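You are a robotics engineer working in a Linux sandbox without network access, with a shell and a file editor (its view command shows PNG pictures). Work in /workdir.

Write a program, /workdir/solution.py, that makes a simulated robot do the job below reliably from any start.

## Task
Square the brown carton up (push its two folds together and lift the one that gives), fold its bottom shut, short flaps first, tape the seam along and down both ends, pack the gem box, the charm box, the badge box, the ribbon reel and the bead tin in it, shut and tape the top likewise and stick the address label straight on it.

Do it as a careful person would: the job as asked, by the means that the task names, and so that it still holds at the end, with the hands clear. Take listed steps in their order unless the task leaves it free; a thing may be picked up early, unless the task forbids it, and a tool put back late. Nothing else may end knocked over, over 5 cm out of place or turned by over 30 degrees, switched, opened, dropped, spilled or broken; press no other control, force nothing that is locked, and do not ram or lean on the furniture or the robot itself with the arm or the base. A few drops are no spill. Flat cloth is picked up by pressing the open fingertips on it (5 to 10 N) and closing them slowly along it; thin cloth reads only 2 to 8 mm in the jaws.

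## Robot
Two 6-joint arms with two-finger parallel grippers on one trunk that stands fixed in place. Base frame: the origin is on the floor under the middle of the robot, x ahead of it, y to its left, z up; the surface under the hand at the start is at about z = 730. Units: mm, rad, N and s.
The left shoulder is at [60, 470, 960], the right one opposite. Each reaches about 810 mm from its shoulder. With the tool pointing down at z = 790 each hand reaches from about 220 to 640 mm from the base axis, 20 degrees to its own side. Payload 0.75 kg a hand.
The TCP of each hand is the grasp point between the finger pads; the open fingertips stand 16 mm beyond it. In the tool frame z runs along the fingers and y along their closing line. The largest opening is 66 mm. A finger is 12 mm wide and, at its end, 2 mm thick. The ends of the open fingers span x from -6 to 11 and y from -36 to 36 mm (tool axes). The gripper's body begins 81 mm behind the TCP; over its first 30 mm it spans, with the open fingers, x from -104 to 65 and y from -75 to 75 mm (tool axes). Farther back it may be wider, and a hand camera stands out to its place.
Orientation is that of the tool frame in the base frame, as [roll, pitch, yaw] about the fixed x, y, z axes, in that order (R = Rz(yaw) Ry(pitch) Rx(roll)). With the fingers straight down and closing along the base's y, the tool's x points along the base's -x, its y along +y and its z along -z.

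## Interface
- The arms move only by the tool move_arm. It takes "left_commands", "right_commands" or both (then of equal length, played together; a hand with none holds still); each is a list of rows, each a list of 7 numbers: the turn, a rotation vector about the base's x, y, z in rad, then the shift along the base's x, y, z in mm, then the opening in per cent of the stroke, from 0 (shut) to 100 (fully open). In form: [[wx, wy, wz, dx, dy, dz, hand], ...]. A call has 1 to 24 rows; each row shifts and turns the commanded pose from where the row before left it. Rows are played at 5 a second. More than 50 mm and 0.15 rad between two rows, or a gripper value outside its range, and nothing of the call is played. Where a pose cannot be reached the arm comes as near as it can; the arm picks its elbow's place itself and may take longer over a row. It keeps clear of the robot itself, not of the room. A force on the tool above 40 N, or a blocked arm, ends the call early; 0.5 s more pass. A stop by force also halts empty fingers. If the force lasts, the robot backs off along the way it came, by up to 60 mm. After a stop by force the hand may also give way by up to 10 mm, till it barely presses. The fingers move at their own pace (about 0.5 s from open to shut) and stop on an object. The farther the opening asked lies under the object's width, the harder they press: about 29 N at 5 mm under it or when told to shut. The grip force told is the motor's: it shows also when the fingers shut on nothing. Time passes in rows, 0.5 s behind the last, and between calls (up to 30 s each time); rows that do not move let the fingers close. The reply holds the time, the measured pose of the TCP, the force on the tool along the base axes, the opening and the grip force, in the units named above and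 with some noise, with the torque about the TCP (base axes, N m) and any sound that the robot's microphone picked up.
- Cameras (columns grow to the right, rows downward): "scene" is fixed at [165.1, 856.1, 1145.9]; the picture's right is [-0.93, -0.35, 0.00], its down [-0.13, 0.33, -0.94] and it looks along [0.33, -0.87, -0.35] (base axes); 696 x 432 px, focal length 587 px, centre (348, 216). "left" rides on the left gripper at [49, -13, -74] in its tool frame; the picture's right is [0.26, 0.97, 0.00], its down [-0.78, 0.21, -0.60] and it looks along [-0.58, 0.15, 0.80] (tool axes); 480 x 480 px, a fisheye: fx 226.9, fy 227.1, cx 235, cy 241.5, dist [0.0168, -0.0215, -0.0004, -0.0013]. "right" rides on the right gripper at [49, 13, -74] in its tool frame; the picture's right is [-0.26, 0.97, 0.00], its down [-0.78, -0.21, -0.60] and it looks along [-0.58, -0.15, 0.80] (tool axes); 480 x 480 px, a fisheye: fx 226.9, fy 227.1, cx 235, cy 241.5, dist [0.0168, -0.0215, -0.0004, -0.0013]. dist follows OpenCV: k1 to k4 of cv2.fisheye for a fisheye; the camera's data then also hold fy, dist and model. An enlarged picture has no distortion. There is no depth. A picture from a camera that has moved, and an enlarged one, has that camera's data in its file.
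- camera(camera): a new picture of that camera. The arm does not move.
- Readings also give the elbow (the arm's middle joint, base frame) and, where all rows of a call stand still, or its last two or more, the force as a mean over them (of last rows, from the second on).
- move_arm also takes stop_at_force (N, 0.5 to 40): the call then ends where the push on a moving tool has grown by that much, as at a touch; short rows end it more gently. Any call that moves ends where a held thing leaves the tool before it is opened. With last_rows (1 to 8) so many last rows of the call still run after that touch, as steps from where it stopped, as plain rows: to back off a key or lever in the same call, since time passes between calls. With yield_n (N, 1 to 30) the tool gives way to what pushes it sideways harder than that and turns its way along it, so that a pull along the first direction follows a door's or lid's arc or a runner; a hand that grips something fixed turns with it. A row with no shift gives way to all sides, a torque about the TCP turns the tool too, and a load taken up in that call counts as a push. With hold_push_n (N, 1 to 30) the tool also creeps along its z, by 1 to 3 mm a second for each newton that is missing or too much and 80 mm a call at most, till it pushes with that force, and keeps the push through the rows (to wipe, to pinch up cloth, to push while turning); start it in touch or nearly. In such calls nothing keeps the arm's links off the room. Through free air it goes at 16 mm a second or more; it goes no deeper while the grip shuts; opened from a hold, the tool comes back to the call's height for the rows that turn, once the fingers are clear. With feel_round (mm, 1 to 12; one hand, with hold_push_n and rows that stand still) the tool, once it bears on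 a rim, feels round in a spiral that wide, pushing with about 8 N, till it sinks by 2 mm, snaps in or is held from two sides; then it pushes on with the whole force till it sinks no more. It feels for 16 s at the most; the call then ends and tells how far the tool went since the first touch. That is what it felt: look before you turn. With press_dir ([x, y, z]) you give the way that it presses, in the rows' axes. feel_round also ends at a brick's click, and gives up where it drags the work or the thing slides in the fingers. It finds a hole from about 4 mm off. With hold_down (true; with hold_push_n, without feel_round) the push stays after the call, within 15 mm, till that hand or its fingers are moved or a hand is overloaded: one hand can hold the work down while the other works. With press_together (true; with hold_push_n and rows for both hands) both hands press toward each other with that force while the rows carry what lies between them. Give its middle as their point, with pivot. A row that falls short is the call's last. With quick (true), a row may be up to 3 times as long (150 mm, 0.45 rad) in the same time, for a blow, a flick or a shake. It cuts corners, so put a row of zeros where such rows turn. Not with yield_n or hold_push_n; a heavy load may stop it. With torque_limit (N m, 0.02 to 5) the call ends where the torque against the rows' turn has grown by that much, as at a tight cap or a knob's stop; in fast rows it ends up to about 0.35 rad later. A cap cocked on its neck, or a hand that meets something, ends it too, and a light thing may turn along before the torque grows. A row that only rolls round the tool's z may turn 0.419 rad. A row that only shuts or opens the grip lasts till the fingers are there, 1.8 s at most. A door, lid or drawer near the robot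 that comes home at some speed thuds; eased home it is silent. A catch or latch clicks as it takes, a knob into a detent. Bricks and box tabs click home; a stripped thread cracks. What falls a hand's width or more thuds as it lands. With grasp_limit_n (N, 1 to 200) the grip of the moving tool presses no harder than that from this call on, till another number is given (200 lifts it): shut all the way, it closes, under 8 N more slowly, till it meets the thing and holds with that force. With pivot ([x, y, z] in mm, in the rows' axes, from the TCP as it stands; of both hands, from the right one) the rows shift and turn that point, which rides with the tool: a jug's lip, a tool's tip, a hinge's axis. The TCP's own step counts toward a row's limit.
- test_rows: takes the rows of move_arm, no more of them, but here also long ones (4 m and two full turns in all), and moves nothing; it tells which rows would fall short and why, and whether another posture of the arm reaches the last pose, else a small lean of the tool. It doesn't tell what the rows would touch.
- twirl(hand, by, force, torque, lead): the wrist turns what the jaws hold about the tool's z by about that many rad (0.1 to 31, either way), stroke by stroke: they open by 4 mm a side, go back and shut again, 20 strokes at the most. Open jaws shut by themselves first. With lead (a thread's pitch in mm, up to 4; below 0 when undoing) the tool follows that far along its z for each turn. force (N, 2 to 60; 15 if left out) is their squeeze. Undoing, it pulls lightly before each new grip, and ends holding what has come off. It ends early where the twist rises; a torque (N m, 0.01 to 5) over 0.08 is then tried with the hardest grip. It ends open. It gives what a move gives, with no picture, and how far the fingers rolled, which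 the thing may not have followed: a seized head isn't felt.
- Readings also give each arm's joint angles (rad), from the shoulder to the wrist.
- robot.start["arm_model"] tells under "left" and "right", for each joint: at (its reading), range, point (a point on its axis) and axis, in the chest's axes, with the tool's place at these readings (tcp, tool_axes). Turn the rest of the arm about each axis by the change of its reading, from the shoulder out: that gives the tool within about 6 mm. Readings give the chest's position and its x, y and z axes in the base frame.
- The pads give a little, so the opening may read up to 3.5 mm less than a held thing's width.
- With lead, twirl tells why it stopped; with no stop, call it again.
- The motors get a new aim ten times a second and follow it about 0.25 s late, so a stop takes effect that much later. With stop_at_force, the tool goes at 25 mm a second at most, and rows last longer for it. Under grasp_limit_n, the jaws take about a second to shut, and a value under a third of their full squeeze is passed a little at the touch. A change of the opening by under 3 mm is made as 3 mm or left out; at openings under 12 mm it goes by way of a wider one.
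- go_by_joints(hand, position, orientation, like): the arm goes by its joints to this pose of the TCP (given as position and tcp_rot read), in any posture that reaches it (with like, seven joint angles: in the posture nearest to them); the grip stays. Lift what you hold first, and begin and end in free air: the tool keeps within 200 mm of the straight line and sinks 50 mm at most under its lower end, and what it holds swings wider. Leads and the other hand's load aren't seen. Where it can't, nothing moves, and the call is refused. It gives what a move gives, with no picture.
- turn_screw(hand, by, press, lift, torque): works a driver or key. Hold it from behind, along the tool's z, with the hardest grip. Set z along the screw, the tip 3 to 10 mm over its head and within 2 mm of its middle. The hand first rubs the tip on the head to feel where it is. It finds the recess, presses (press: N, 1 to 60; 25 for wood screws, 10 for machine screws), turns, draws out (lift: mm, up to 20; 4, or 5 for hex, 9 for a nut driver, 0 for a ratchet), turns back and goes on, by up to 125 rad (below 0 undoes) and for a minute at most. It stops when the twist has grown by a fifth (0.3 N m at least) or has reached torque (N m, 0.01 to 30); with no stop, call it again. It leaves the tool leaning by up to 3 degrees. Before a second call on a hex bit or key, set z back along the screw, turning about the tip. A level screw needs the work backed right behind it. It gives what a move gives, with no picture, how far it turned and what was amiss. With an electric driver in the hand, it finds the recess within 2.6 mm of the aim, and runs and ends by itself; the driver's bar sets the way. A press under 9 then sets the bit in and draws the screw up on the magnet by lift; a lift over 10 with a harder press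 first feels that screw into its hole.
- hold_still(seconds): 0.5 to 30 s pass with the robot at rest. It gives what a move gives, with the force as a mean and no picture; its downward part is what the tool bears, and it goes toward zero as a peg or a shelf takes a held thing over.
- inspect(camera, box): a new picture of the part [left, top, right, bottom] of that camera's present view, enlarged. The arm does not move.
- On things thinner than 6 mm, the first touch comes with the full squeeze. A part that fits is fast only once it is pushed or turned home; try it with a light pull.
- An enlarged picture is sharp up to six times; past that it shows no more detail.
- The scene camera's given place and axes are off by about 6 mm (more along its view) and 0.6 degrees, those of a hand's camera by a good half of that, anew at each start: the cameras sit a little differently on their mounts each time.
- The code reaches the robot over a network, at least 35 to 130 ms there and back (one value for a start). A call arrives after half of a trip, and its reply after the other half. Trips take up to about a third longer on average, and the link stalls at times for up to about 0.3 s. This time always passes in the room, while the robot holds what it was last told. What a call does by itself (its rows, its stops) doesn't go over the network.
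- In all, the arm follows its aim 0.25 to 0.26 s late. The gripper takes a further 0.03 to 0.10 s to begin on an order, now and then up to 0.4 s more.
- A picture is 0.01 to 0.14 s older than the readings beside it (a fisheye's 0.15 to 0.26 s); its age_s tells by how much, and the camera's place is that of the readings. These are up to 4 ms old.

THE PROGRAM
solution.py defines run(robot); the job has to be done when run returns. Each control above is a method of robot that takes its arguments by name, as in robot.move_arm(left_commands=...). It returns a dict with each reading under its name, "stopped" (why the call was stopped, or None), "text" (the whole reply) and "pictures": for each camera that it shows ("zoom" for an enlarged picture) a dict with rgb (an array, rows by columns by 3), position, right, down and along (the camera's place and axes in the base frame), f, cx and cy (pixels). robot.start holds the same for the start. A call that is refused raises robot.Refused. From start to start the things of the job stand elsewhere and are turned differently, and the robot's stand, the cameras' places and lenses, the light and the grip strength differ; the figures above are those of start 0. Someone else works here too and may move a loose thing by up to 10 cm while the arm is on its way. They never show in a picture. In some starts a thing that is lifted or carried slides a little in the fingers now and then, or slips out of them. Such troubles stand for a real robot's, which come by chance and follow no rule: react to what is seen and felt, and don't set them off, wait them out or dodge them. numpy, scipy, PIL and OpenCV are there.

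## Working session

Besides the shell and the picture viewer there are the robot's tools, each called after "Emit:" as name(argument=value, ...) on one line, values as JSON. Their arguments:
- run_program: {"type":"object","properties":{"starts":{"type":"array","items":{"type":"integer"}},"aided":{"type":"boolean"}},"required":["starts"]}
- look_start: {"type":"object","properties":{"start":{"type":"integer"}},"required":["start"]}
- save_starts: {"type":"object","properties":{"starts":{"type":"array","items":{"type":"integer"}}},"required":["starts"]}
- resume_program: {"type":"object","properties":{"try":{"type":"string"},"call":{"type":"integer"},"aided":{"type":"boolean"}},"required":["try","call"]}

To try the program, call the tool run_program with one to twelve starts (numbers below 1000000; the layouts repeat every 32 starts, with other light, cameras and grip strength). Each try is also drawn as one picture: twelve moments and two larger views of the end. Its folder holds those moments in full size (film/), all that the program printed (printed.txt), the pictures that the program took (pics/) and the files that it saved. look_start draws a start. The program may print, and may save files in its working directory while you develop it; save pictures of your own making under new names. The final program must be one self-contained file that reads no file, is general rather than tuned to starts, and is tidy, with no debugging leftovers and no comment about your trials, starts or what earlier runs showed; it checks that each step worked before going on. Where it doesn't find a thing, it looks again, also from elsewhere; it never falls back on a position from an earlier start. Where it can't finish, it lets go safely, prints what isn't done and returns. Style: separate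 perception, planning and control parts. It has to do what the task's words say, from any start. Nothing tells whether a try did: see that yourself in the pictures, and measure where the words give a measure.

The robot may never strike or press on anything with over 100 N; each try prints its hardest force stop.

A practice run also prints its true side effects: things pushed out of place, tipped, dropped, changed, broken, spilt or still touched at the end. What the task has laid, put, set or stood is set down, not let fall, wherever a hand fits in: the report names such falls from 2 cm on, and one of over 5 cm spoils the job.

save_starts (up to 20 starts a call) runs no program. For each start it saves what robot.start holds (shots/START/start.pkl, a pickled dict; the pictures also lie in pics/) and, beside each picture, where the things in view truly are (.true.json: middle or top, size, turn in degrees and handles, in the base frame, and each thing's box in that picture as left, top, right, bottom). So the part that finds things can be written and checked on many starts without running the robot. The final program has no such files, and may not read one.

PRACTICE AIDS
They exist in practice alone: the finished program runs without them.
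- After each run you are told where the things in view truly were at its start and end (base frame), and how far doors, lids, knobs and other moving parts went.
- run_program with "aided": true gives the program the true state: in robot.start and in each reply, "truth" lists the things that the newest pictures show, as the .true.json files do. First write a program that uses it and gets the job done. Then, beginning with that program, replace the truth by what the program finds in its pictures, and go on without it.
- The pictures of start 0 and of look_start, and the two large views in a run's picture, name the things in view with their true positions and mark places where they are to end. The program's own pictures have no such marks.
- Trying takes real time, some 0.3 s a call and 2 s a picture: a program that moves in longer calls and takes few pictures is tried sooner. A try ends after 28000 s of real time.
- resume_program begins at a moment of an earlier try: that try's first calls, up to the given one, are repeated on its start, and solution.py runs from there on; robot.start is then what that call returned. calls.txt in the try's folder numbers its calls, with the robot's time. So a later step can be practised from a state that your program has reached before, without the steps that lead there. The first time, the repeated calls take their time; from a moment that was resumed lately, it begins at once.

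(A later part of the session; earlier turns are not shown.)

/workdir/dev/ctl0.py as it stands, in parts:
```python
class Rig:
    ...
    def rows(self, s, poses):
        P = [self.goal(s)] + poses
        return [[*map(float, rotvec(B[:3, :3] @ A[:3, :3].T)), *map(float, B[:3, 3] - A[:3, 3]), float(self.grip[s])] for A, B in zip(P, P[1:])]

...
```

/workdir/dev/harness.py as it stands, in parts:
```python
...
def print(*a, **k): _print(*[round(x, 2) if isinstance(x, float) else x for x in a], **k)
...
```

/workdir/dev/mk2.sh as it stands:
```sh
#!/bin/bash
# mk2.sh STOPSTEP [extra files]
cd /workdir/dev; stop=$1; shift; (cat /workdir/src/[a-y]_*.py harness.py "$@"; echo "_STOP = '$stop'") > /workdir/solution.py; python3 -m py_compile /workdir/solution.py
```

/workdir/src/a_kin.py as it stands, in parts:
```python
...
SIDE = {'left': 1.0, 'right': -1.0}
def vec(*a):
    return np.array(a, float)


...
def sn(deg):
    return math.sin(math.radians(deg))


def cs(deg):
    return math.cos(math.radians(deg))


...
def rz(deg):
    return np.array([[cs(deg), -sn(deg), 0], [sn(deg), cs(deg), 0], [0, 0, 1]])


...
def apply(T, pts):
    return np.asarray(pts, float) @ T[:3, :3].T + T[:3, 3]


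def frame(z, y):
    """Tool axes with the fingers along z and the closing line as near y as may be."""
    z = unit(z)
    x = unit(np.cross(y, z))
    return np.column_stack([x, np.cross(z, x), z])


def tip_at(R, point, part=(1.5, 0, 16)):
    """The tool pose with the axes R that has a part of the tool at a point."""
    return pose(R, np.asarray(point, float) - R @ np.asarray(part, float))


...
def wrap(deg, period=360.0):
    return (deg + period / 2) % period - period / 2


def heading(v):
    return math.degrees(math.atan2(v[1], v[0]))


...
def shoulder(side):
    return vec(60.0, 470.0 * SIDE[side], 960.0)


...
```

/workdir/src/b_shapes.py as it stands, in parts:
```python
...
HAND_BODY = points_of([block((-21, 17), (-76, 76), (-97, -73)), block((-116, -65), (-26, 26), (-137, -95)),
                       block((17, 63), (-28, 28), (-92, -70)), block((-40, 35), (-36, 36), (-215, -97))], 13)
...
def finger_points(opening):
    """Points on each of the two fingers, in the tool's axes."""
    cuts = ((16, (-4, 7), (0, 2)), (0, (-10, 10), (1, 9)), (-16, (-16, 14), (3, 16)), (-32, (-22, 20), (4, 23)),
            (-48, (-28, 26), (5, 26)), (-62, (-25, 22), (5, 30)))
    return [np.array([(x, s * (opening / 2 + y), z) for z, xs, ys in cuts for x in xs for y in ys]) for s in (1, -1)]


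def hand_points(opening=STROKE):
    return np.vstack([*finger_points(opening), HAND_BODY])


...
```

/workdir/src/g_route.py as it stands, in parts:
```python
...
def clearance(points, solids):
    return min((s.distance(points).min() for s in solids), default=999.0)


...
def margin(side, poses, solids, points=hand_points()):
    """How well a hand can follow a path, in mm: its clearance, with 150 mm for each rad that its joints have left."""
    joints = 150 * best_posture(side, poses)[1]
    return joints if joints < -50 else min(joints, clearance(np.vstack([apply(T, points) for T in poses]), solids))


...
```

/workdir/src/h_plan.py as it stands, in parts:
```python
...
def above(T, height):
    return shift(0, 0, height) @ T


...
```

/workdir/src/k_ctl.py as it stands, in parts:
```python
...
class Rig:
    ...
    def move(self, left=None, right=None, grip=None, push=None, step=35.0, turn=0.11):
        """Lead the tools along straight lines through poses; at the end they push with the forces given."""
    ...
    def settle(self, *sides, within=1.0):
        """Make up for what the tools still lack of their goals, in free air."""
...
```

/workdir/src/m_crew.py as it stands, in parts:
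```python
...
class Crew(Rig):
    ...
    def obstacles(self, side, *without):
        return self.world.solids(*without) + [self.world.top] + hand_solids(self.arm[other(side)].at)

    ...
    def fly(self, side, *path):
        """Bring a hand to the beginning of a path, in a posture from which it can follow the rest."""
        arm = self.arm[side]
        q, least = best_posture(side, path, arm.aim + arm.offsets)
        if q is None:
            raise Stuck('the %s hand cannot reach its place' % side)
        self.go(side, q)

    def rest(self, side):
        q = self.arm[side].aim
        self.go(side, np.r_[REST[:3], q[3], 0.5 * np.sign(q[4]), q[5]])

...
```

```bash
cd /workdir; cat src/k_ctl.py src/m_crew.py
```

```text
# ---------------------------------------------------------------- control
STIFFNESS = vec(60, 300, 250, 40, 50, 10)
FRICTION_PLAY = vec(4, 12, 6, 2.5, 2.5, 4.5) * 1e-3


def floats(*parts):
    return [float(x) for part in parts for x in np.ravel(part)]


class Arm:
    """One arm: how its readings err, where it is to be, and what it was last told."""

    def __init__(self, side, rig):
        self.side, self.rig = side, rig
        self.offsets, self.camera, self.white = np.zeros(6), None, None
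        self.grip = 100.0
        self.load, self.weight = np.zeros((0, 3)), 0.0
        self.bias = np.zeros(6)
        self.assume(self.read)

    @property
    def read(self):
        r = self.rig.reply
        return pose(Rotation.from_euler('xyz', r[self.side + '_tcp_rot']).as_matrix(), r[self.side + '_position'])

    @property
    def q(self):
        told = np.delete(self.rig.reply[self.side + '_joint angles'], 2)
        q = joints_for(self.side, self.read, told)
        return told if q is None or np.abs(q - told).max() > 0.03 else q

    @property
    def at(self):
        """Where the tool truly is."""
        return chain(self.side, self.q + self.offsets)[0]

    @property
    def goal(self):
        return chain(self.side, self.aim + self.offsets)[0]

    @property
    def lag(self):
        return self.at[:3, 3] - self.goal[:3, 3]

    @property
    def width(self):
        return self.rig.reply[self.side + '_width']

    @property
    def points(self):
        """Points on the hand and on what it holds, in the tool's axes."""
        return np.vstack([hand_points(self.width), self.load])

    def place(self, view):
        """Put a view of this arm's camera where that camera truly was."""
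        view.tool, view.on_tool, view.white = chain(self.side, view.q + self.offsets)[0], self.camera, self.white
        view.T = view.tool @ self.camera

    def assume(self, commanded):
        """Start anew from the measured posture, with this as the pose last commanded."""
        self.aim = self.q
        self.commanded = commanded
        sent = joints_for(self.side, commanded, self.aim)
        self.sent = self.aim if sent is None else sent
        self.way, self.push = np.zeros(6), np.zeros(3)

    def give(self, q, force):
        """How far the soft joints must be told ahead to bear the arm's weight and to push with a force."""
        T, pts, axes = chain(self.side, q)
        torque = np.einsum('ij,ij->i', axes, np.cross((T[:3, 3] - pts) / 1000, force + self.weight * UP))
        out = np.cross(axes[1], UP) / 1000
        hand = pts[3] + 0.3 * (T[:3, 3] - pts[3])
        return torque / STIFFNESS - vec(0, 0.04 * (hand - pts[1]) @ out, 0.03 * (hand - pts[2]) @ out, 0, 0, 0)

    def order(self, q, force):
        """The joint angles to command so that the readings come to q."""
        self.way = np.clip(self.way + (q - self.aim) / 0.002, -1, 1)
        self.aim, self.push = q, force
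        return q + self.bias + self.way * FRICTION_PLAY + self.give(q, force)


class Rig:
    """Moves the arms in true poses and takes pictures."""

    def __init__(self, robot):
        self.robot, self.reply = robot, robot.start
        self.arm = {s: Arm(s, self) for s in SIDE}
        self.heard = []

    def _keep(self, reply):
        self.reply = reply
        self.heard += [line for line in reply['text'].split('\n') if line.startswith('heard')]

    def _play(self, orders):
        """Command lists of joint angles."""
        poses = {s: [self.arm[s].commanded] for s in orders}
        for row in zip(*orders.values()):
            ends = {s: chain(s, q)[0] for s, q in zip(orders, row)}
            n = max(1, *(math.ceil(max(d / 49, a / 0.145)) for d, a in (gap(poses[s][-1], ends[s]) for s in orders)))
            for s in orders:
                poses[s] += [blend(poses[s][-1], ends[s], (i + 1) / n) for i in range(n)]
        for first in range(0, len(next(iter(poses.values()))) - 1, 24):
            part = {s: p[first:first + 25] for s, p in poses.items()}
            rows = {s + '_commands': [floats(rotvec(B[:3, :3] @ A[:3, :3].T), B[:3, 3] - A[:3, 3], self.arm[s].grip)
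                                      for A, B in zip(p, p[1:])] for s, p in part.items()}
            self._keep(self.robot.move_arm(**rows))
            if self.reply['stopped'] or 'out of reach' in self.reply['text']:
                self._broke_off(part)
                raise Stuck('a move ended early')
            for s in orders:
                self.arm[s].commanded = part[s][-1]
        for s in orders:
            self.arm[s].sent = orders[s][-1]

    def _broke_off(self, part):
        for s, arm in self.arm.items():
            if 'measured one' in self.reply['text']:
                arm.assume(arm.read)
            elif s in part:
                passed = between(part[s][:1] + part[s], 2.0, 0.01)
                arm.assume(min(passed, key=lambda T: np.dot(gap(T, arm.read), (1, 30))))

    def move(self, left=None, right=None, grip=None, push=None, step=35.0, turn=0.11):
        """Lead the tools along straight lines through poses; at the end they push with the forces given."""
        paths = {s: p if isinstance(p, list) else [p] for s, p in zip(SIDE, (left, right)) if p is not None}
        dense = {s: [self.arm[s].goal] for s in paths}
        for ends in zip(*paths.values()):
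            starts = [p[-1] for p in dense.values()]
            n = max(1, *(math.ceil(max(d / step, a / turn)) for d, a in map(gap, starts, ends)))
            for s, A, B in zip(paths, starts, ends):
                dense[s] += [blend(A, B, (i + 1) / n) for i in range(n)]
        postures_ = {}
        for s in paths:
            arm = self.arm[s]
            postures_[s], least = follow(s, dense[s][1:], arm.aim + arm.offsets)
            if least < -0.15:
                raise Stuck('the %s hand cannot reach its place' % s)
        orders = {}
        for s, qs in postures_.items():
            arm = self.arm[s]
            forces = np.linspace(arm.push, np.array((push or {}).get(s, (0, 0, 0)), float), len(qs) + 1)[1:]
            orders[s] = [arm.order(q - arm.offsets, f) for q, f in zip(qs, forces)]
        for s, opening in (grip or {}).items():
            self.arm[s].grip = 100 * min(opening / STROKE, 1.0)
        self._play(orders)

    def settle(self, *sides, within=1.0):
        """Make up for what the tools still lack of their goals, in free air."""
        for _ in range(3):
            orders = {}
            for s in sides:
                arm = self.arm[s]
                d, a = gap(arm.at, arm.goal)
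                if d > within or a > 0.012 * within:
                    lack = arm.aim - arm.q
                    arm.bias = arm.sent - arm.q - arm.way * FRICTION_PLAY - arm.give(arm.aim, arm.push)
                    arm.way = np.where(np.abs(lack) > 0.001, np.sign(lack), arm.way)
                    orders[s] = [arm.order(arm.aim, arm.push)] * 2
            if not orders:
                return
            self._play(orders)

    def fingers(self, **openings):
        for s, opening in openings.items():
            self.arm[s].grip = 100 * min(opening / STROKE, 1.0)
        self._play({s: [self.arm[s].sent] * 3 for s in openings})

    def wait(self, seconds):
        self._keep(self.robot.hold_still(seconds=seconds))

    def jump(self, side, q):
        """Go to a posture close by with the robot's own joint move, which can pass a straight wrist."""
        arm = self.arm[side]
        sent = q + arm.give(q, np.zeros(3))
        T = chain(side, sent)[0]
        self._keep(self.robot.go_by_joints(
            hand=side, position=floats(T[:3, 3]), like=floats(np.insert(sent, 2, 0)),
            orientation=floats(Rotation.from_matrix(T[:3, :3]).as_euler('xyz'))))
        arm.assume(T)
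        arm.aim, arm.sent = q, sent

    def swing(self, side, stops, pace=1.0):
        """Turn the joints evenly from one true posture to the next."""
        arm, orders = self.arm[side], []
        arm.bias = np.zeros(6)

        def leg(b):
            a = arm.aim
            fine = [chain(side, q)[0] for q in np.linspace(a, b, 11)]
            n = max(np.abs(b - a).max() / 0.2, *(10 * max(d / 44, w / 0.135) for d, w in map(gap, fine, fine[1:])))
            return [arm.order(q, np.zeros(3)) for q in np.linspace(a, b, math.ceil(n / pace + 1e-6) + 1)[1:]]

        for q in stops:
            q = q - arm.offsets
            if q[4] * arm.aim[4] < 0:
                before, after = (arm.aim + q) / 2, (arm.aim + q) / 2
                before[4], after[4] = 0.3 * np.sign(arm.aim[4]), 0.3 * np.sign(q[4])
                self._play({side: orders + leg(before)})
                self.jump(side, after)
                orders = []
            orders += leg(q)
        self._play({side: orders})
        if np.abs(arm.q - arm.aim).max() > 0.3:
            arm.assume(arm.commanded)
            raise Stuck('the %s arm took another posture' % side)

    def look(self, side):
        arm = self.arm[side]
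        self.wait(0.5)
        view = View(self.robot.camera(camera=side)['pictures'][side])
        view.side, view.q, view.opening, view.on_tool = side, arm.q, arm.width, inv(arm.read) @ view.T
        if arm.camera is not None:
            arm.place(view)
        return view


# ---------------------------------------------------------------- control: getting about and looking
# where the camera stands, what it looks at, and its roll: for the left hand, and mirrored for the right
SURVEY = (((380, 370, 1080), (470, 360), 0), ((500, 330, 1060), (590, 330), 0), ((440, 120, 1010), (400, 0), -45),
          ((380, 90, 1080), (450, 30), 0), ((540, 70, 950), (650, -50), 75), ((220, 0, 1090), (600, 150), 45),
          ((270, 100, 1070), (750, 200), 105), ((240, 180, 1030), (600, -100), 15), ((230, 470, 1120), (450, 100), -45),
          ((530, 460, 950), (500, -50), 45), ((270, 490, 990), (550, 150), 30), ((230, 450, 1050), (550, 150), 90))


class Crew(Rig):
    """The two arms among the things on the table."""

    def __init__(self, robot):
        super().__init__(robot)
        self.world = World()

    def obstacles(self, side, *without):
        return self.world.solids(*without) + [self.world.top] + hand_solids(self.arm[other(side)].at)

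    def go(self, side, q, *without):
        arm = self.arm[side]
        self.swing(side, route(side, arm.aim + arm.offsets, q, self.obstacles(side, *without), arm.points))

    def fly(self, side, *path):
        """Bring a hand to the beginning of a path, in a posture from which it can follow the rest."""
        arm = self.arm[side]
        q, least = best_posture(side, path, arm.aim + arm.offsets)
        if q is None:
            raise Stuck('the %s hand cannot reach its place' % side)
        self.go(side, q)

    def rest(self, side):
        q = self.arm[side].aim
        self.go(side, np.r_[REST[:3], q[3], 0.5 * np.sign(q[4]), q[5]])

    def look_at(self, side, target, distance, rise, turn=0.0):
        self.fly(side, outlook(side, target, distance, rise, turn, self.obstacles(side), self.arm[side].points))
        return self.look(side)

    def survey(self):
        """Look the table over, learn from that how the arms and cameras truly stand, and find everything."""
        self.wait(1.0)
        for side in SIDE:
            self.jump(side, self.arm[side].q)
        self.go('left', REST)
        views = []
        for side in ('right', 'left'):
            mirror = vec(1, SIDE[side], 1)
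            for eye, target, roll in SURVEY:
                self.go(side, joints_for(side, aimed(side, eye * mirror, (*target, 750) * mirror, roll * SIDE[side]), REST))
                views.append(self.look(side))
            self.go(side, REST)
        found, marks, rays = calibrate(views)
        if rays < 500:
            raise Stuck('the cameras see too little to be calibrated')
        for side, arm in self.arm.items():
            arm.offsets, arm.camera = found[side]
            arm.white = table_white([v for v in views if v.side == side])
        for v in views:
            self.arm[v.side].place(v)
        world = self.world
        world.table, world.edge, world.board = TABLE, table_edge(views), board_solid(marks)
        missing = [thing for thing in world.loose if not sighted(thing, views, world)]
        for thing in missing:
            self.seek(thing)
        world.table = np.median([thing.x[3] for thing in world.loose])
        for thing in world.loose:
            thing.x[3] = (thing.x[3] + world.table) / 2

    def seek(self, thing):
        """Look for a thing all over the table."""
        views = []
        places = [(self.world.edge + x, y) for y in range(-480, 481, 160) for x in (110, 290)]
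        last = (450, 0) if thing.x is None else thing.x[:2]
        for place in sorted(places, key=lambda p: np.linalg.norm(np.subtract(p, last))):
            views.append(self.look_at('left' if place[1] >= 0 else 'right', vec(*place, TABLE), 330, 65))
            if sighted(thing, views[-4:], self.world):
                return
        raise Stuck('the %s is nowhere to be seen' % thing.name)

    def find(self, thing, *outlooks):
        """Look at a thing from some outlooks (hand, distance, rise, turn) till it is seen where it was expected."""
        for _ in range(4):
            expected = thing.centre
            views = [self.look_at(side, expected, *outlook_) for side, *outlook_ in outlooks]
            if not sighted(thing, views, self.world):
                self.seek(thing)
            elif np.linalg.norm(thing.centre - expected) < 0.25 * thing.size:
                return views
        raise Stuck('the %s cannot be made out' % thing.name)

    def find_carton(self):
        return self.find(self.world.carton, ('left', 340, 50), ('right', 340, 50))

    def touch(self, side, T):
        """Set the fingertips down on what lies under the pose T; tells how much higher than there it is."""
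        self.move(**{side: above(T, 10)})
        self.settle(side, within=2)
        self.move(**{side: above(T, -6)}, step=4)
        tips = np.vstack(finger_points(self.arm[side].width))
        return apply(self.arm[side].at, tips)[:, 2].min() - apply(T, tips)[:, 2].min()
```

```bash
cd /workdir; cat src/n_job.py dev/harness.py dev/x2.py
```

```text
# ---------------------------------------------------------------- the job
def both(make):
    return {side: make(side) for side in SIDE}


def along(K, *force):
    return K[:3, :3] @ force


def drag_flat(crew, spot):
    """Slide the flat carton under the fingertips of both hands."""
    C = crew.world.carton.T
    for side in SIDE:
        crew.fly(side, drag_pose(C, side, 60), drag_pose(C, side, 0), drag_pose(spot, side, 0))
    crew.move(**both(lambda s: drag_pose(C, s, 15)), grip=both(lambda s: 0))
    crew.move(**both(lambda s: drag_pose(C, s, -4)), step=6)
    crew.move(**both(lambda s: drag_pose(spot, s, -4)), step=12, turn=0.05)
    crew.move(**both(lambda s: drag_pose(spot, s, 60)))
    crew.world.carton.put(spot)


def open_folds(crew):
    """Pin the lower layer, push the far fold toward the near one and lead it up and over till the creases give."""
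    carton = crew.world.carton
    C, wall = carton.T, min(carton.wall, 58)
    crew.fly('right', above(fold_pose(C, wall, 22), 70), *(fold_pose(C, a) for a in (wall, 90, 132)))
    crew.fly('left', drawn_back(ledge_pose(C, 12), 60), ledge_pose(C, 0))
    crew.move(drawn_back(ledge_pose(C, 12), 15), above(fold_pose(C, wall, 22), 20), grip={'left': 0, 'right': 40})
    if wall < 10:
        C_right = above(C, crew.touch('right', above(fold_pose(C, 0, 22), -2)))
    else:
        C_right = C
    crew.move(right=fold_pose(C_right, wall, 22))
    crew.move(ledge_pose(C, 10))
    crew.settle('left', 'right')
    C_left = above(C, crew.touch('left', ledge_pose(C, 0)))
    print('touch', C_left[2, 3] - C[2, 3], C_right[2, 3] - C[2, 3])
    crew.move(ledge_pose(C_left, -5.5), push={'left': (0, 0, -12)})
    arc = lambda a, b, step: [fold_pose(C_right, w) for w in np.linspace(a, b, 2 + int(abs(b - a) / step))]
    crew.move(right=fold_pose(C_right, wall), step=4)
    crew.move(right=arc(wall, 132, 4))
    crew.move(right=arc(132, 58, 7) + arc(58, 132, 7), step=15)
    crew.wait(5)
    crew.move(right=arc(132, 58, 7), step=15)
    crew.move(ledge_pose(C_left, 8), fold_pose(C_right, 58, 10))
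    crew.move(drawn_back(ledge_pose(C, 15), 40), above(fold_pose(C, 58, 60), 60))
    carton.x[4] = 87


def square_carton(crew):
    carton = crew.world.carton
    for drags in range(7):
        crew.find_carton()
        if carton.wall > 82:
            return
        spot = squaring_spot(crew.world) if carton.wall < 10 and drags != 3 else None
        if spot is None:
            open_folds(crew)
        else:
            drag_flat(crew, spot)
    raise Stuck('the carton does not stay square')


def carry_carton(crew, K, rise, lower, lift):
    """Take the carton by a flap and stand it with its middle at K."""
    (side, path), least = carrying(crew.world, K, lift)
    print('carry', side, least)
    crew.fly(side, *path)
    crew.move(**{side: path[0]}, grip={side: 40})
    crew.move(**{side: path[1]}, step=15)
    crew.settle(side, within=2)
    crew.fingers(**{side: 0})
    if not 1 < crew.arm[side].width < 8:
        raise Stuck('the flap was missed')
    crew.move(**{side: path[2:-2]}, step=15, turn=0.08)
    crew.move(**{side: above(path[-2], -2)}, step=6)
    crew.fingers(**{side: 40})
    crew.world.carton.stand(K, rise, lower)
    crew.move(**{side: path[-1]}, step=15)


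def stand_at_best(crew, spots, margins, rise, lower, lift):
    """Bring the carton to a spot that suits the next step, unless it stands at one."""
    carton = crew.world.carton
    best, wanted = choose(spots, margins, 20)
    print('spot', best[:2, 3], yaw_of(best), vec(*margins(best)))
    for _ in range(3):
        if carton.rise and min(margins(carton.K)) >= min(wanted - 8, 8):
            return
        carry_carton(crew, best, rise, lower, lift)
        crew.find_carton()


def stand_carton(crew):
    world = crew.world
    stand_at_best(crew, standing_spots(world, ON_FLAPS, 430, -60, 144), lambda K: shutting_margins(world, K, ON_FLAPS), ON_FLAPS, OPEN, 15)


def fold_short_flaps(crew):
    """Lay both short flaps over and pinch them far in, so that they spring back no further than level."""
    carton = crew.world.carton
    K = carton.K
    paths = both(lambda s: short_flap_path(K, s))
    down = both(lambda s: (0, 0, -2))
    for side in SIDE:
        crew.fly(side, *paths[side], end_pose(K, side, 15, -30), end_pose(K, side, 15, 100))
    crew.move(**both(lambda s: paths[s][:2]), grip=both(lambda s: STROKE))
    crew.move(**both(lambda s: paths[s][2:7]), step=8, push=both(lambda s: along(K, -2.5 * SIDE[s], 0, -2.5)))
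    crew.move(**both(lambda s: paths[s][7:] + [end_pose(K, s, 15, -30)]), step=8, push=down)
    crew.move(**both(lambda s: end_pose(K, s, 11, -30)), grip=both(lambda s: 26), step=2, push=down)
    crew.fingers(left=26, right=26)
    crew.move(**both(lambda s: end_pose(K, s, 15, -30)), grip=both(lambda s: STROKE), step=2)
    crew.move(**both(lambda s: end_pose(K, s, 15, 100)))
    carton.x[5:7] = 85
    crew.find_carton()


def fold_long_flaps(crew):
    """Fold the long flaps one after the other; the left hand is left holding both down."""
    carton = crew.world.carton
    K = carton.K
    anvil = anvil_path(K)
    crew.fly('left', *anvil, far_flap_pose(K, 0, 25), hold_pose(K, 0))
    crew.fly('right', near_flap_pose(K, 0, 25, 60), near_flap_pose(K, 0, 15), near_flap_pose(K, 90, x=-25))
    crew.move(anvil[0], near_flap_pose(K, 0, 25, 60), grip={'left': 45, 'right': STROKE})
    crew.move(anvil[1:], [near_flap_pose(K, 0, 15), near_flap_pose(K, 0)])
    for a, b in ((0, 20), (20, 45), (45, 70), (70, 90)):
        crew.move([anvil[-1]] * 4, [near_flap_pose(K, bend) for bend in np.linspace(a, b, 5)[1:]], step=8,
                  push={'left': along(K, 0, 6 * cs(b), 0), 'right': along(K, 0, -6 * cs(b), -6 * sn(b))})
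    pin = near_flap_pose(K, 90, up=-1)
    crew.move(right=pin, push={'right': (0, 0, -14)})
    print('pin', crew.arm['right'].lag)
    crew.move([left_on_top(K, 150, -65, 50), left_on_top(K, 150, -110, 55)])
    crew.move(far_flap_pose(K, 0, 25), grip={'left': 0})
    for a, b in ((0, 20), (20, 45), (45, 70), (70, 90)):
        crew.move([far_flap_pose(K, bend) for bend in np.linspace(a, b, 5)[1:]], [pin] * 4, step=8,
                  push={'left': along(K, 0, 5 * cs(b), -5 * sn(b)), 'right': along(K, 0, -3 * cs(b), -14)})
    crew.move(right=near_flap_pose(K, 90, up=3, x=-25), push={'right': (0, 0, -4)}, step=10)
    crew.move(far_flap_pose(K, 90, up=10), push={'left': (0, 0, -3)})
    crew.move(hold_pose(K, 10), grip={'left': 50}, push={'left': (0, 0, -3)}, step=5)
    crew.move(hold_pose(K, -1), push={'left': (0, 0, -12)}, step=5)
    print('hold', crew.arm['left'].lag)
    crew.move(right=near_flap_pose(K, 90, 40, 100, x=-25))
    carton.x[5:] = 90


def take_gun(crew):
    world, arm = crew.world, crew.arm['right']
    gun = world.gun
    crew.find(gun, ('right', 260, 65))
    G = gun.T @ Gun.MIDDLE
    path = gun_path(G, world.solids(gun))[0]
    crew.fly('right', *path)
    crew.move(right=path[1:], grip={'right': STROKE}, step=15)
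    crew.settle('right')
    crew.fingers(right=0)
    print('gun width', arm.width)
    if not 12 < arm.width < 26:
        raise Stuck('the handle was missed')
    gun.home, gun.x = gun.x, None
    arm.load, arm.weight = apply(GUN_HELD, points_of(Gun.BODY)), 5.0
    crew.move(right=above(path[-1], 200), step=15)
    return path


def put_gun_back(crew, path):
    arm = crew.arm['right']
    crew.fly('right', above(path[-1], 200), path[-1])
    crew.move(right=above(path[-1], 2), step=15)
    crew.fingers(right=STROKE)
    arm.load, arm.weight = np.zeros((0, 3)), 0.0
    crew.move(right=path[::-1][2:])
    crew.world.gun.x = crew.world.gun.home


def tape_seam(crew):
    """Run the gun up the far end, along the seam and down the near end, while the left hand holds the carton."""
    world, carton = crew.world, crew.world.carton
    way_back = take_gun(crew)
    K = carton.K
    held = GUN_HELD
    P = lambda s, z, lean: roller_pose(K, held, s, z, lean)
    crew.fly('right', P(-190, 40, 0), P(-126, -50, 0), P(-126, 12, 0), P(0, 12, 22), P(126, 12, 55), P(126, -50, 55))
    held = seen_in_hand(world.gun, crew.look('right'), held)
    if held is None:
        raise Stuck('the gun is not seen in the hand')
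    print('held', world.gun.match.x, world.gun.match.share, apply(held, Gun.ROLLER) - apply(GUN_HELD, Gun.ROLLER))
    roll = lambda path, *force, step=5: crew.move(right=[P(*p) for p in path], push={'right': along(K, *force)}, step=step)
    crew.move(hold_pose(K, -1), push={'left': (0, 0, -15)})
    roll([(-150, -45, 0), (-140, -56, 0)], 0, 0, 0, step=15)
    crew.settle('right')
    roll([(-124, -52, 0)], 6.5, 0, -2)
    roll([(-124, -2, 0)], 6.5, 0, -2)
    print('far', len(crew.heard))
    roll([(-113.5 - 12 * cs(a), 12 * sn(a), a / 9) for a in range(15, 91, 15)], 0, 0, -9, step=4)
    roll([(-50, 12, 15)], 0, 0, -9)
    crew.move(hold_pose(K, -1))
    crew.move([hold_pose(K, 30), left_on_top(K, 150, -110, 65)], step=15)
    roll([(60, 12, 30), (100, 12, 35)], 0, 0, -9)
    print('top', len(crew.heard))
    crew.move([side_hold_pose(K @ shift(20, -40, 0), 60), side_hold_pose(K, 20)], grip={'left': 0})
    crew.move(side_hold_pose(K, -1), push={'left': (0, 0, -15)}, step=5)
    roll([(112, 12, 42), (122, 10, 48), (128, 2, 52), (128, -10, 55)], 0, 0, -3, step=4)
    roll([(123.75, -12, 55)], -5.5, 0, -2, step=2)
    roll([(123.75, -52, 55)], -5.5, 0, -2)
    print('near', len(crew.heard))
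    roll([(135, -50, 50)], 0, 0, 0)
    roll([(150, -20, 45), (150, 70, 30)], 0, 0, 0, step=10)
    crew.move(side_hold_pose(K, -1))
    crew.move([side_hold_pose(K, 30), drawn_back(side_hold_pose(K, 50), 60)], step=15)
    crew.rest('left')
    put_gun_back(crew, way_back)
    crew.find_carton()


def turn_over(crew):
    world, carton = crew.world, crew.world.carton
    end, least = choose(turning_ends(carton.K), lambda end: turning_margins(world, carton.K, carton.wall, end), 15)
    print('turn', end, least)
    middles, hands, ends, _ = turning_over(carton.K, carton.wall, *end)
    squeeze = lambda K: both(lambda s: along(K @ CLAMP, -8 * SIDE[s], 0, 0))
    for side in SIDE:
        crew.fly(side, above(ends[side][0], 90), ends[side][0], *hands[side])
    crew.move(**both(lambda s: ends[s][0]), grip=both(lambda s: STROKE))
    crew.move(**both(lambda s: blend(hands[s][0], ends[s][0], 0.25)))
    crew.move(**both(lambda s: hands[s][0]), step=5)
    crew.move(**both(lambda s: [hands[s][0]] * 3), push=squeeze(middles[0]))
    crew.move(**both(lambda s: above(hands[s][0], 20)), push=squeeze(middles[0]), step=5)
    for k in range(1, len(middles), 3):
        crew.move(**both(lambda s: [above(T, 20) for T in hands[s][k:k + 3]]), push=squeeze(middles[k + 2]), step=15, turn=0.08)
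    crew.move(**both(lambda s: above(hands[s][-1], -2)), push=squeeze(middles[-1]), step=5)
    crew.move(**both(lambda s: [above(hands[s][-1], -2)] * 3))
    crew.move(**both(lambda s: above(ends[s][1], 10)), step=10)
    crew.move(**both(lambda s: above(drawn_back(ends[s][1], 15), 120)))
    carton.stand(middles[-1] @ pose(rx(180)), ON_BOTTOM, SHUT)
    carton.x[3] = world.table
    crew.find_carton()


def stand_for_packing(crew):
    world = crew.world
    stand_at_best(crew, standing_spots(world, ON_BOTTOM, 420, 30, 135), lambda K: packing_margins(world, K), ON_BOTTOM, SHUT, 10)
    crew.rest('right')


def pack_item(crew, item, packed):
    world, arm = crew.world, crew.arm['left']
    crew.find(item, ('left', 200, 70))
    for _ in range(3):
        way, held, least = picking(world, item)
        crew.fly('left', *way)
        crew.move(way[0], grip={'left': STROKE})
        expected = item.T
        if sighted(item, [crew.look('left')], world) and gap(expected, item.T)[0] < 15:
            break
        crew.find(item, ('left', 200, 70))
    way, held, least = picking(world, item)
    crew.move(way[:2], step=15)
    crew.settle('left')
    crew.move(way[2], step=8)
    crew.fingers(left=0)
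    print('pick', item.name, least, arm.width, arm.lag)
    item.x, where = None, item.x
    crew.move(above(way[2], 50), step=12)
    held = seen_in_hand(item, crew.look('left'), held)
    print('   held', item.match.x, item.match.share)
    arm.load = apply(held, points_of([item.body(np.eye(4))]))
    way, least = lowering(world.carton, item, held, packed)
    print('   lower', least)
    crew.fly('left', *way)
    crew.move(way[1:3], step=15)
    crew.settle('left')
    crew.move(way[3:], step=8)
    crew.settle('left', within=2)
    crew.fingers(left=item.width + 8)
    arm.load = np.zeros((0, 3))
    crew.move(way[::-1][1:], step=15)
    item.x = where
    item.put(berth(world.carton.K, item))
    print('   in', sighted(item, [crew.look('left')], world, False), apply(inv(world.carton.K), item.T[:3, 3]), item.match.share)


def pack(crew):
    packed = []
    for item in crew.world.items:
        pack_item(crew, item, packed)
        packed += item.solids()
    for item in crew.world.items:
        item.x = None
    crew.find_carton()


def stand_for_shutting(crew):
    world = crew.world
    stand_at_best(crew, standing_spots(world, ON_BOTTOM, 420, -45, 144), lambda K: shutting_margins(world, K, ON_BOTTOM), ON_BOTTOM, SHUT, 2)


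def stick_label(crew):
    world, arm = crew.world, crew.arm['right']
    label, K = world.label, world.carton.K
    crew.find(label, ('right', 220, 65, -30), ('right', 220, 50, 40))
    (yaw, tilt, half), least = labelling(world)
    print('label', yaw, tilt, half, least)
    L = label.T @ shift(label.hub)
    take = L @ label_grip(tilt, yaw)
    away = lambda x, z=0: L @ shift(-x, 0, z) @ inv(L) @ take
    crew.fly('right', away(60, 60), away(35), take)
    crew.move(right=away(35), grip={'right': 30})
    crew.settle('right')
    crew.move(right=take, step=8)
    crew.settle('right')
    crew.fingers(right=0)
    crew.move(right=away(5, 30), step=5)
    crew.move(right=away(5, 120), step=15)
    place = K @ shift(0, half, TOP)
    lay = place @ label_grip(30, yaw)
    crew.fly('right', above(lay, 90), above(lay, 8))
    crew.move(right=above(lay, 50), step=10)
    crew.settle('right')
    crew.move(right=above(lay, 8), step=5)
    dab = lambda x, y, z: tip_at(along_left(), apply(place, (x, y, z)), (-4, 0, 16))
    crew.fly('left', dab(35, 0, 60), dab(35, 0, 0))
    crew.move(dab(35, 0, 15), grip={'left': 0})
    crew.move(dab(35, 0, -1), push={'left': (0, 0, -6)}, step=5)
    crew.fingers(right=26)
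    crew.move(right=place @ shift(-30, 0, 12) @ inv(place) @ lay, step=4)
    crew.move(right=place @ shift(-60, 0, 80) @ inv(place) @ lay)
    for x in (0, -35):
        crew.move([above(crew.arm['left'].goal, 15), dab(x, 0, 15)], step=10)
        crew.move(dab(x, 0, -1), push={'left': (0, 0, -6)}, step=5)
    crew.move(above(crew.arm['left'].goal, 60))
    crew.find_carton()


def along_left():
    return rz(-65) @ frame((sn(30), 0, -cs(30)), (0, 1, 0))


STEPS = (('survey', Crew.survey), ('square', square_carton), ('stand', stand_carton), ('short', fold_short_flaps),
         ('long', fold_long_flaps), ('tape', tape_seam), ('turn', turn_over), ('packspot', stand_for_packing),
         ('pack', pack), ('topspot', stand_for_shutting), ('short2', fold_short_flaps), ('long2', fold_long_flaps),
         ('tape2', tape_seam), ('label', stick_label))


# ================================================================ DEVELOPMENT ONLY
import pickle as _pk, sys as _sys, glob as _glob, traceback as _tb, os as _os, time as _time
np.set_printoptions(precision=1, suppress=True, linewidth=200, legacy='1.25')
_NAMES = {'carton': 'brown carton', 'tape gun': 'red tape gun'}
_print = print
def print(*a, **k): _print(*[round(x, 2) if isinstance(x, float) else x for x in a], **k)
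class _Log:
    def __init__(self, robot):
        self._r = robot; self.Refused = robot.Refused; self.start = robot.start; self.n = 0; self.truth = {}; self.fresh = {}; self.last = robot.start
        self._f = open('log.pkl', 'wb'); self._put('start', {}, robot.start)
    def _put(self, name, kw, r):
        d = {k: v for k, v in r.items() if k != 'pictures'}
        d['pictures'] = {c: {k: v for k, v in p.items() if k != 'rgb'} for c, p in r.get('pictures', {}).items()}
        _pk.dump((self.n, name, kw, d), self._f); self._f.flush()
        if r.get('pictures'):
            self.fresh = {t['name']: t for t in r.get('truth', [])}; self.truth.update(self.fresh)
    def __getattr__(self, name):
        f = getattr(self._r, name)
        def g(**kw):
            r = f(**kw); self.n += 1; self._put(name, kw, r)
            if r['stopped'] or 'out of reach' in r['text']: print('   [%d] STOP' % self.n, (r['stopped'] or [l for l in r['text'].split('\n') if 'reach' in l][0])[:130], _where())
            for l in r['text'].split('\n'):
                if l.startswith('heard') and l != 'heard: rip': print('   [%d]' % self.n, l, _where())
            return r
        return g
def _where(): return '<' + ' '.join('%s:%d' % (f.name, f.lineno) for f in _tb.extract_stack() if f.name in _JOBFUNS)[-70:] + '>'
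_JOBFUNS = {n for n, f in list(globals().items()) if callable(f) and hasattr(f, '__code__') and f.__code__.co_varnames[:1] == ('crew',)} | {'go', 'touch', 'settle'}
_G = {}
def _flaps(T): return ' '.join('%s=%.0f' % (''.join(w[0] for w in n.split()[2:]).upper(), t['now']) for n, t in sorted(T.items()) if 'now' in t and n.startswith('brown'))
_sighted = sighted
def sighted(thing, views, world, anywhere=True):
    ok = _sighted(thing, views, world, anywhere); log = _G['log']; T = log.truth
    if len(views) > 20 and ok: return ok
    if not ok: print('   [%d] NOT SEEN' % log.n, thing.name); return ok
    t = T.get(_NAMES.get(thing.name, thing.name)); m = thing.match; extra = ''
    if t and thing.name == 'carton':
        c = thing.parts(thing.x)['brown']; extra = 'err %s %.1f | %s' % (min((s.T[:3, 3] - t['centre'] for s in c[::3]), key=np.linalg.norm), wrap(thing.x[2] - t['yaw'], 90), _flaps(T))
    elif t: extra = 'err %s %.1f' % (thing.x[:2] - t['centre'][:2], wrap(thing.x[2] - t['yaw'], 90))
    if thing.name == 'carton' or _G.get('all'): print('   [%d]' % log.n, thing.name, np.round(thing.x).astype(int), '%.2f' % m.share, extra)
    return ok
_look = Rig.look
def _lookkeep(self, side):
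    v = _look(self, side); _G.setdefault('views', []).append((_G['log'].n, {k: x for k, x in v.__dict__.items() if k != 'tints'})); return v
Rig.look = _lookkeep
def _zoom(p, half=150):
    v = View(_G['log'].start['pictures']['scene'] if 'scene' in _G['log'].start.get('pictures', {}) else _G['log'].camera(camera='scene')['pictures']['scene']); c = v.project(p); r = half * v.f[0] / np.linalg.norm(v.eye - p)
    return _G['log'].inspect(camera='scene', box=[int(max(0, c[0] - r)), int(max(0, c[1] - r)), int(min(696, c[0] + r)), int(min(432, c[1] + r))])
def _tr(tag=''):
    log = _G['log']; log.camera(camera='scene'); c = log.fresh.get('brown carton', {}); print(tag, '[%d]' % log.n, c.get('centre'), c.get('yaw'), c.get('tilt'), _flaps(log.fresh))
class _Pick(_pk.Pickler):
    def persistent_id(self, o):
        if isinstance(o, _Log): return 'log'
        if isinstance(o, type) and o.__name__ in globals() and globals()[o.__name__] is o and o.__module__ == Crew.__module__: return o.__name__
class _Unpick(_pk.Unpickler):
    def persistent_load(self, n): return _G['log'] if n == 'log' else globals()[n]
def _key(r): return '%.0f_%.0f_%.0f' % (r['left_position'][0] // 1, r['right_position'][1] // 1, r['t'] // 1)
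def run(robot):
    log = _G['log'] = _Log(robot); first = 0
    if robot.start['t'] > 5:
        best = None
        for f in _glob.glob('/workdir/runs/*/state_*.key'):
            t, *p = map(float, open(f).read().split()); d = abs(t - robot.start['t']) / 20 + np.abs(np.r_[robot.start['left_position'], robot.start['right_position']] - p).max()
            if best is None or (round(d, 1), -_os.path.getmtime(f)) < best[0]: best = ((round(d, 1), -_os.path.getmtime(f)), f)
        first, log.n, crew = _Unpick(open(best[1][:-4] + '.pkl', 'rb')).load(); crew.reply = robot.start; print('resumed', best[1][14:], best[0][0])
    else: crew = Crew(log)
    _G['crew'] = crew
    try:
        for k, (name, step) in list(enumerate(STEPS))[first:]:
            t0 = _time.process_time(); step(crew); crew.wait(0.5); r = crew.reply; crew.reply = {a: b for a, b in r.items() if a != 'pictures'}
            _Pick(open('state_%s.pkl' % name, 'wb')).dump((k + 1, log.n, crew)); open('state_%s.key' % name, 'w').write(' '.join(map(str, [r['t'], *r['left_position'], *r['right_position']])))
            print('== %s done at call %d (cpu %.0f)' % (name, log.n, _time.process_time() - t0))
            if name == 'survey':
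                w = crew.world; print('   table %.1f E %.0f' % (w.table, w.edge), 'gun', w.gun.x[:2], 'label', w.label.x[:3], 'shares', vec(*[t.match.share for t in w.loose]) * 10)
            if name == _STOP: break
    except (Stuck, robot.Refused) as e:
        print('FAILED', repr(e), [(f.name, f.lineno) for f in _tb.extract_tb(e.__traceback__)][1:])
    finally:
        _pk.dump(_G.get('views', [])[24 if first == 0 and _STOP != 'survey' else 0:], open('views.pkl', 'wb'))
def touches(crew):
    rng=np.random.default_rng(1); w=crew.world; out=[]
    for s in SIDE:
        n=0; crew.arm[s].grip=0
        while n<16:
            p=vec(rng.uniform(w.edge+20,w.edge+370),rng.uniform(-500,600),w.table); t=rng.choice([0,25,45]); az=rng.uniform(0,360); roll=rng.uniform(0,360)
            R=rz(az)@frame((sn(t),0,-cs(t)),(0,1,0))@rz(roll); tips=np.vstack(finger_points(0)); T=tip_at(R,p); T=above(T,w.table-apply(T,tips)[:,2].min())
            if margin(s,[above(T,70),T],crew.obstacles(s)[:-4]+crew.obstacles(s)[-3:],hand_points(0))<15 or clearance(apply(T,HAND_BODY),[w.top])<15: continue
            n+=1; crew.fly(s,above(T,70),T); crew.move(**{s:above(T,12)}); crew.settle(s,within=2); row=[]
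            for d in (5,8,13,8,5):
                crew.move(**{s:above(T,-d)},step=4); a=crew.arm[s]; row.append(apply(a.at,np.vstack(finger_points(a.width)))[:,2].min()); out.append((s,d,a.q,a.sent,a.width,crew.reply[s+'_force']))
            print(s[0],p[:2].round(),t,'%.0f %.0f'%(wrap(az-heading(p-shoulder(s))),roll),vec(*row)-730,crew.arm[s].q.round(1)); crew.move(**{s:above(T,70)})
        crew.rest(s)
    _pk.dump(out,open('touch.pkl','wb'))
STEPS=(STEPS[0],('touch',touches))
```

```bash
cd /workdir/dev; cat > x2.py <<'EOF'
def touches(crew):
    rng=np.random.default_rng(1); w=crew.world; out=[]; gy=w.gun.x[1]
    for s in SIDE:
        n=0; crew.arm[s].grip=0; rows=[]
        while n<14:
            p=vec(rng.uniform(w.edge+30,w.edge+350),rng.uniform(gy-220,gy+740),w.table); t=rng.choice([0,25,45]); az=rng.uniform(0,360); roll=rng.uniform(0,360)
            R=rz(az)@frame((sn(t),0,-cs(t)),(0,1,0))@rz(roll); tips=np.vstack(finger_points(0)); T=tip_at(R,p); T=above(T,w.table-apply(T,tips)[:,2].min())
            if margin(s,[above(T,70),T],crew.obstacles(s)[:-4]+crew.obstacles(s)[-3:],hand_points(0))<20 or clearance(apply(T,HAND_BODY),[w.top])<20: continue
            n+=1
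            try:
                crew.fly(s,above(T,70),T); crew.move(**{s:above(T,12)}); crew.settle(s,within=2)
                crew.move(**{s:above(T,-7)},step=4); a=crew.arm[s]; z=apply(a.at,np.vstack(finger_points(a.width)))[:,2].min(); out.append((s,a.q,a.sent,a.width,crew.reply[s+'_force']))
                rows.append('(%.0f,%.0f) %d/%.0f: %.1f'%(*p[:2],t,wrap(az-heading(p-shoulder(s))),z-730)); crew.move(**{s:above(T,70)})
            except Stuck as e: print(e); crew.move(**{s:above(crew.arm[s].at,70)})
        print(s,' | '.join(rows)); crew.rest(s)
    _pk.dump(out,open('touch.pkl','wb'))
STEPS=(STEPS[0],('touch',touches))
EOF
sed -i 's/\[24 if first == 0 and _STOP != .survey. else 0:\]/[24 if first == 0 and _STOP not in ("survey", "touch") else 0:]/' harness.py; ./mk2.sh touch x2.py; echo ok
```

```text
ok
```

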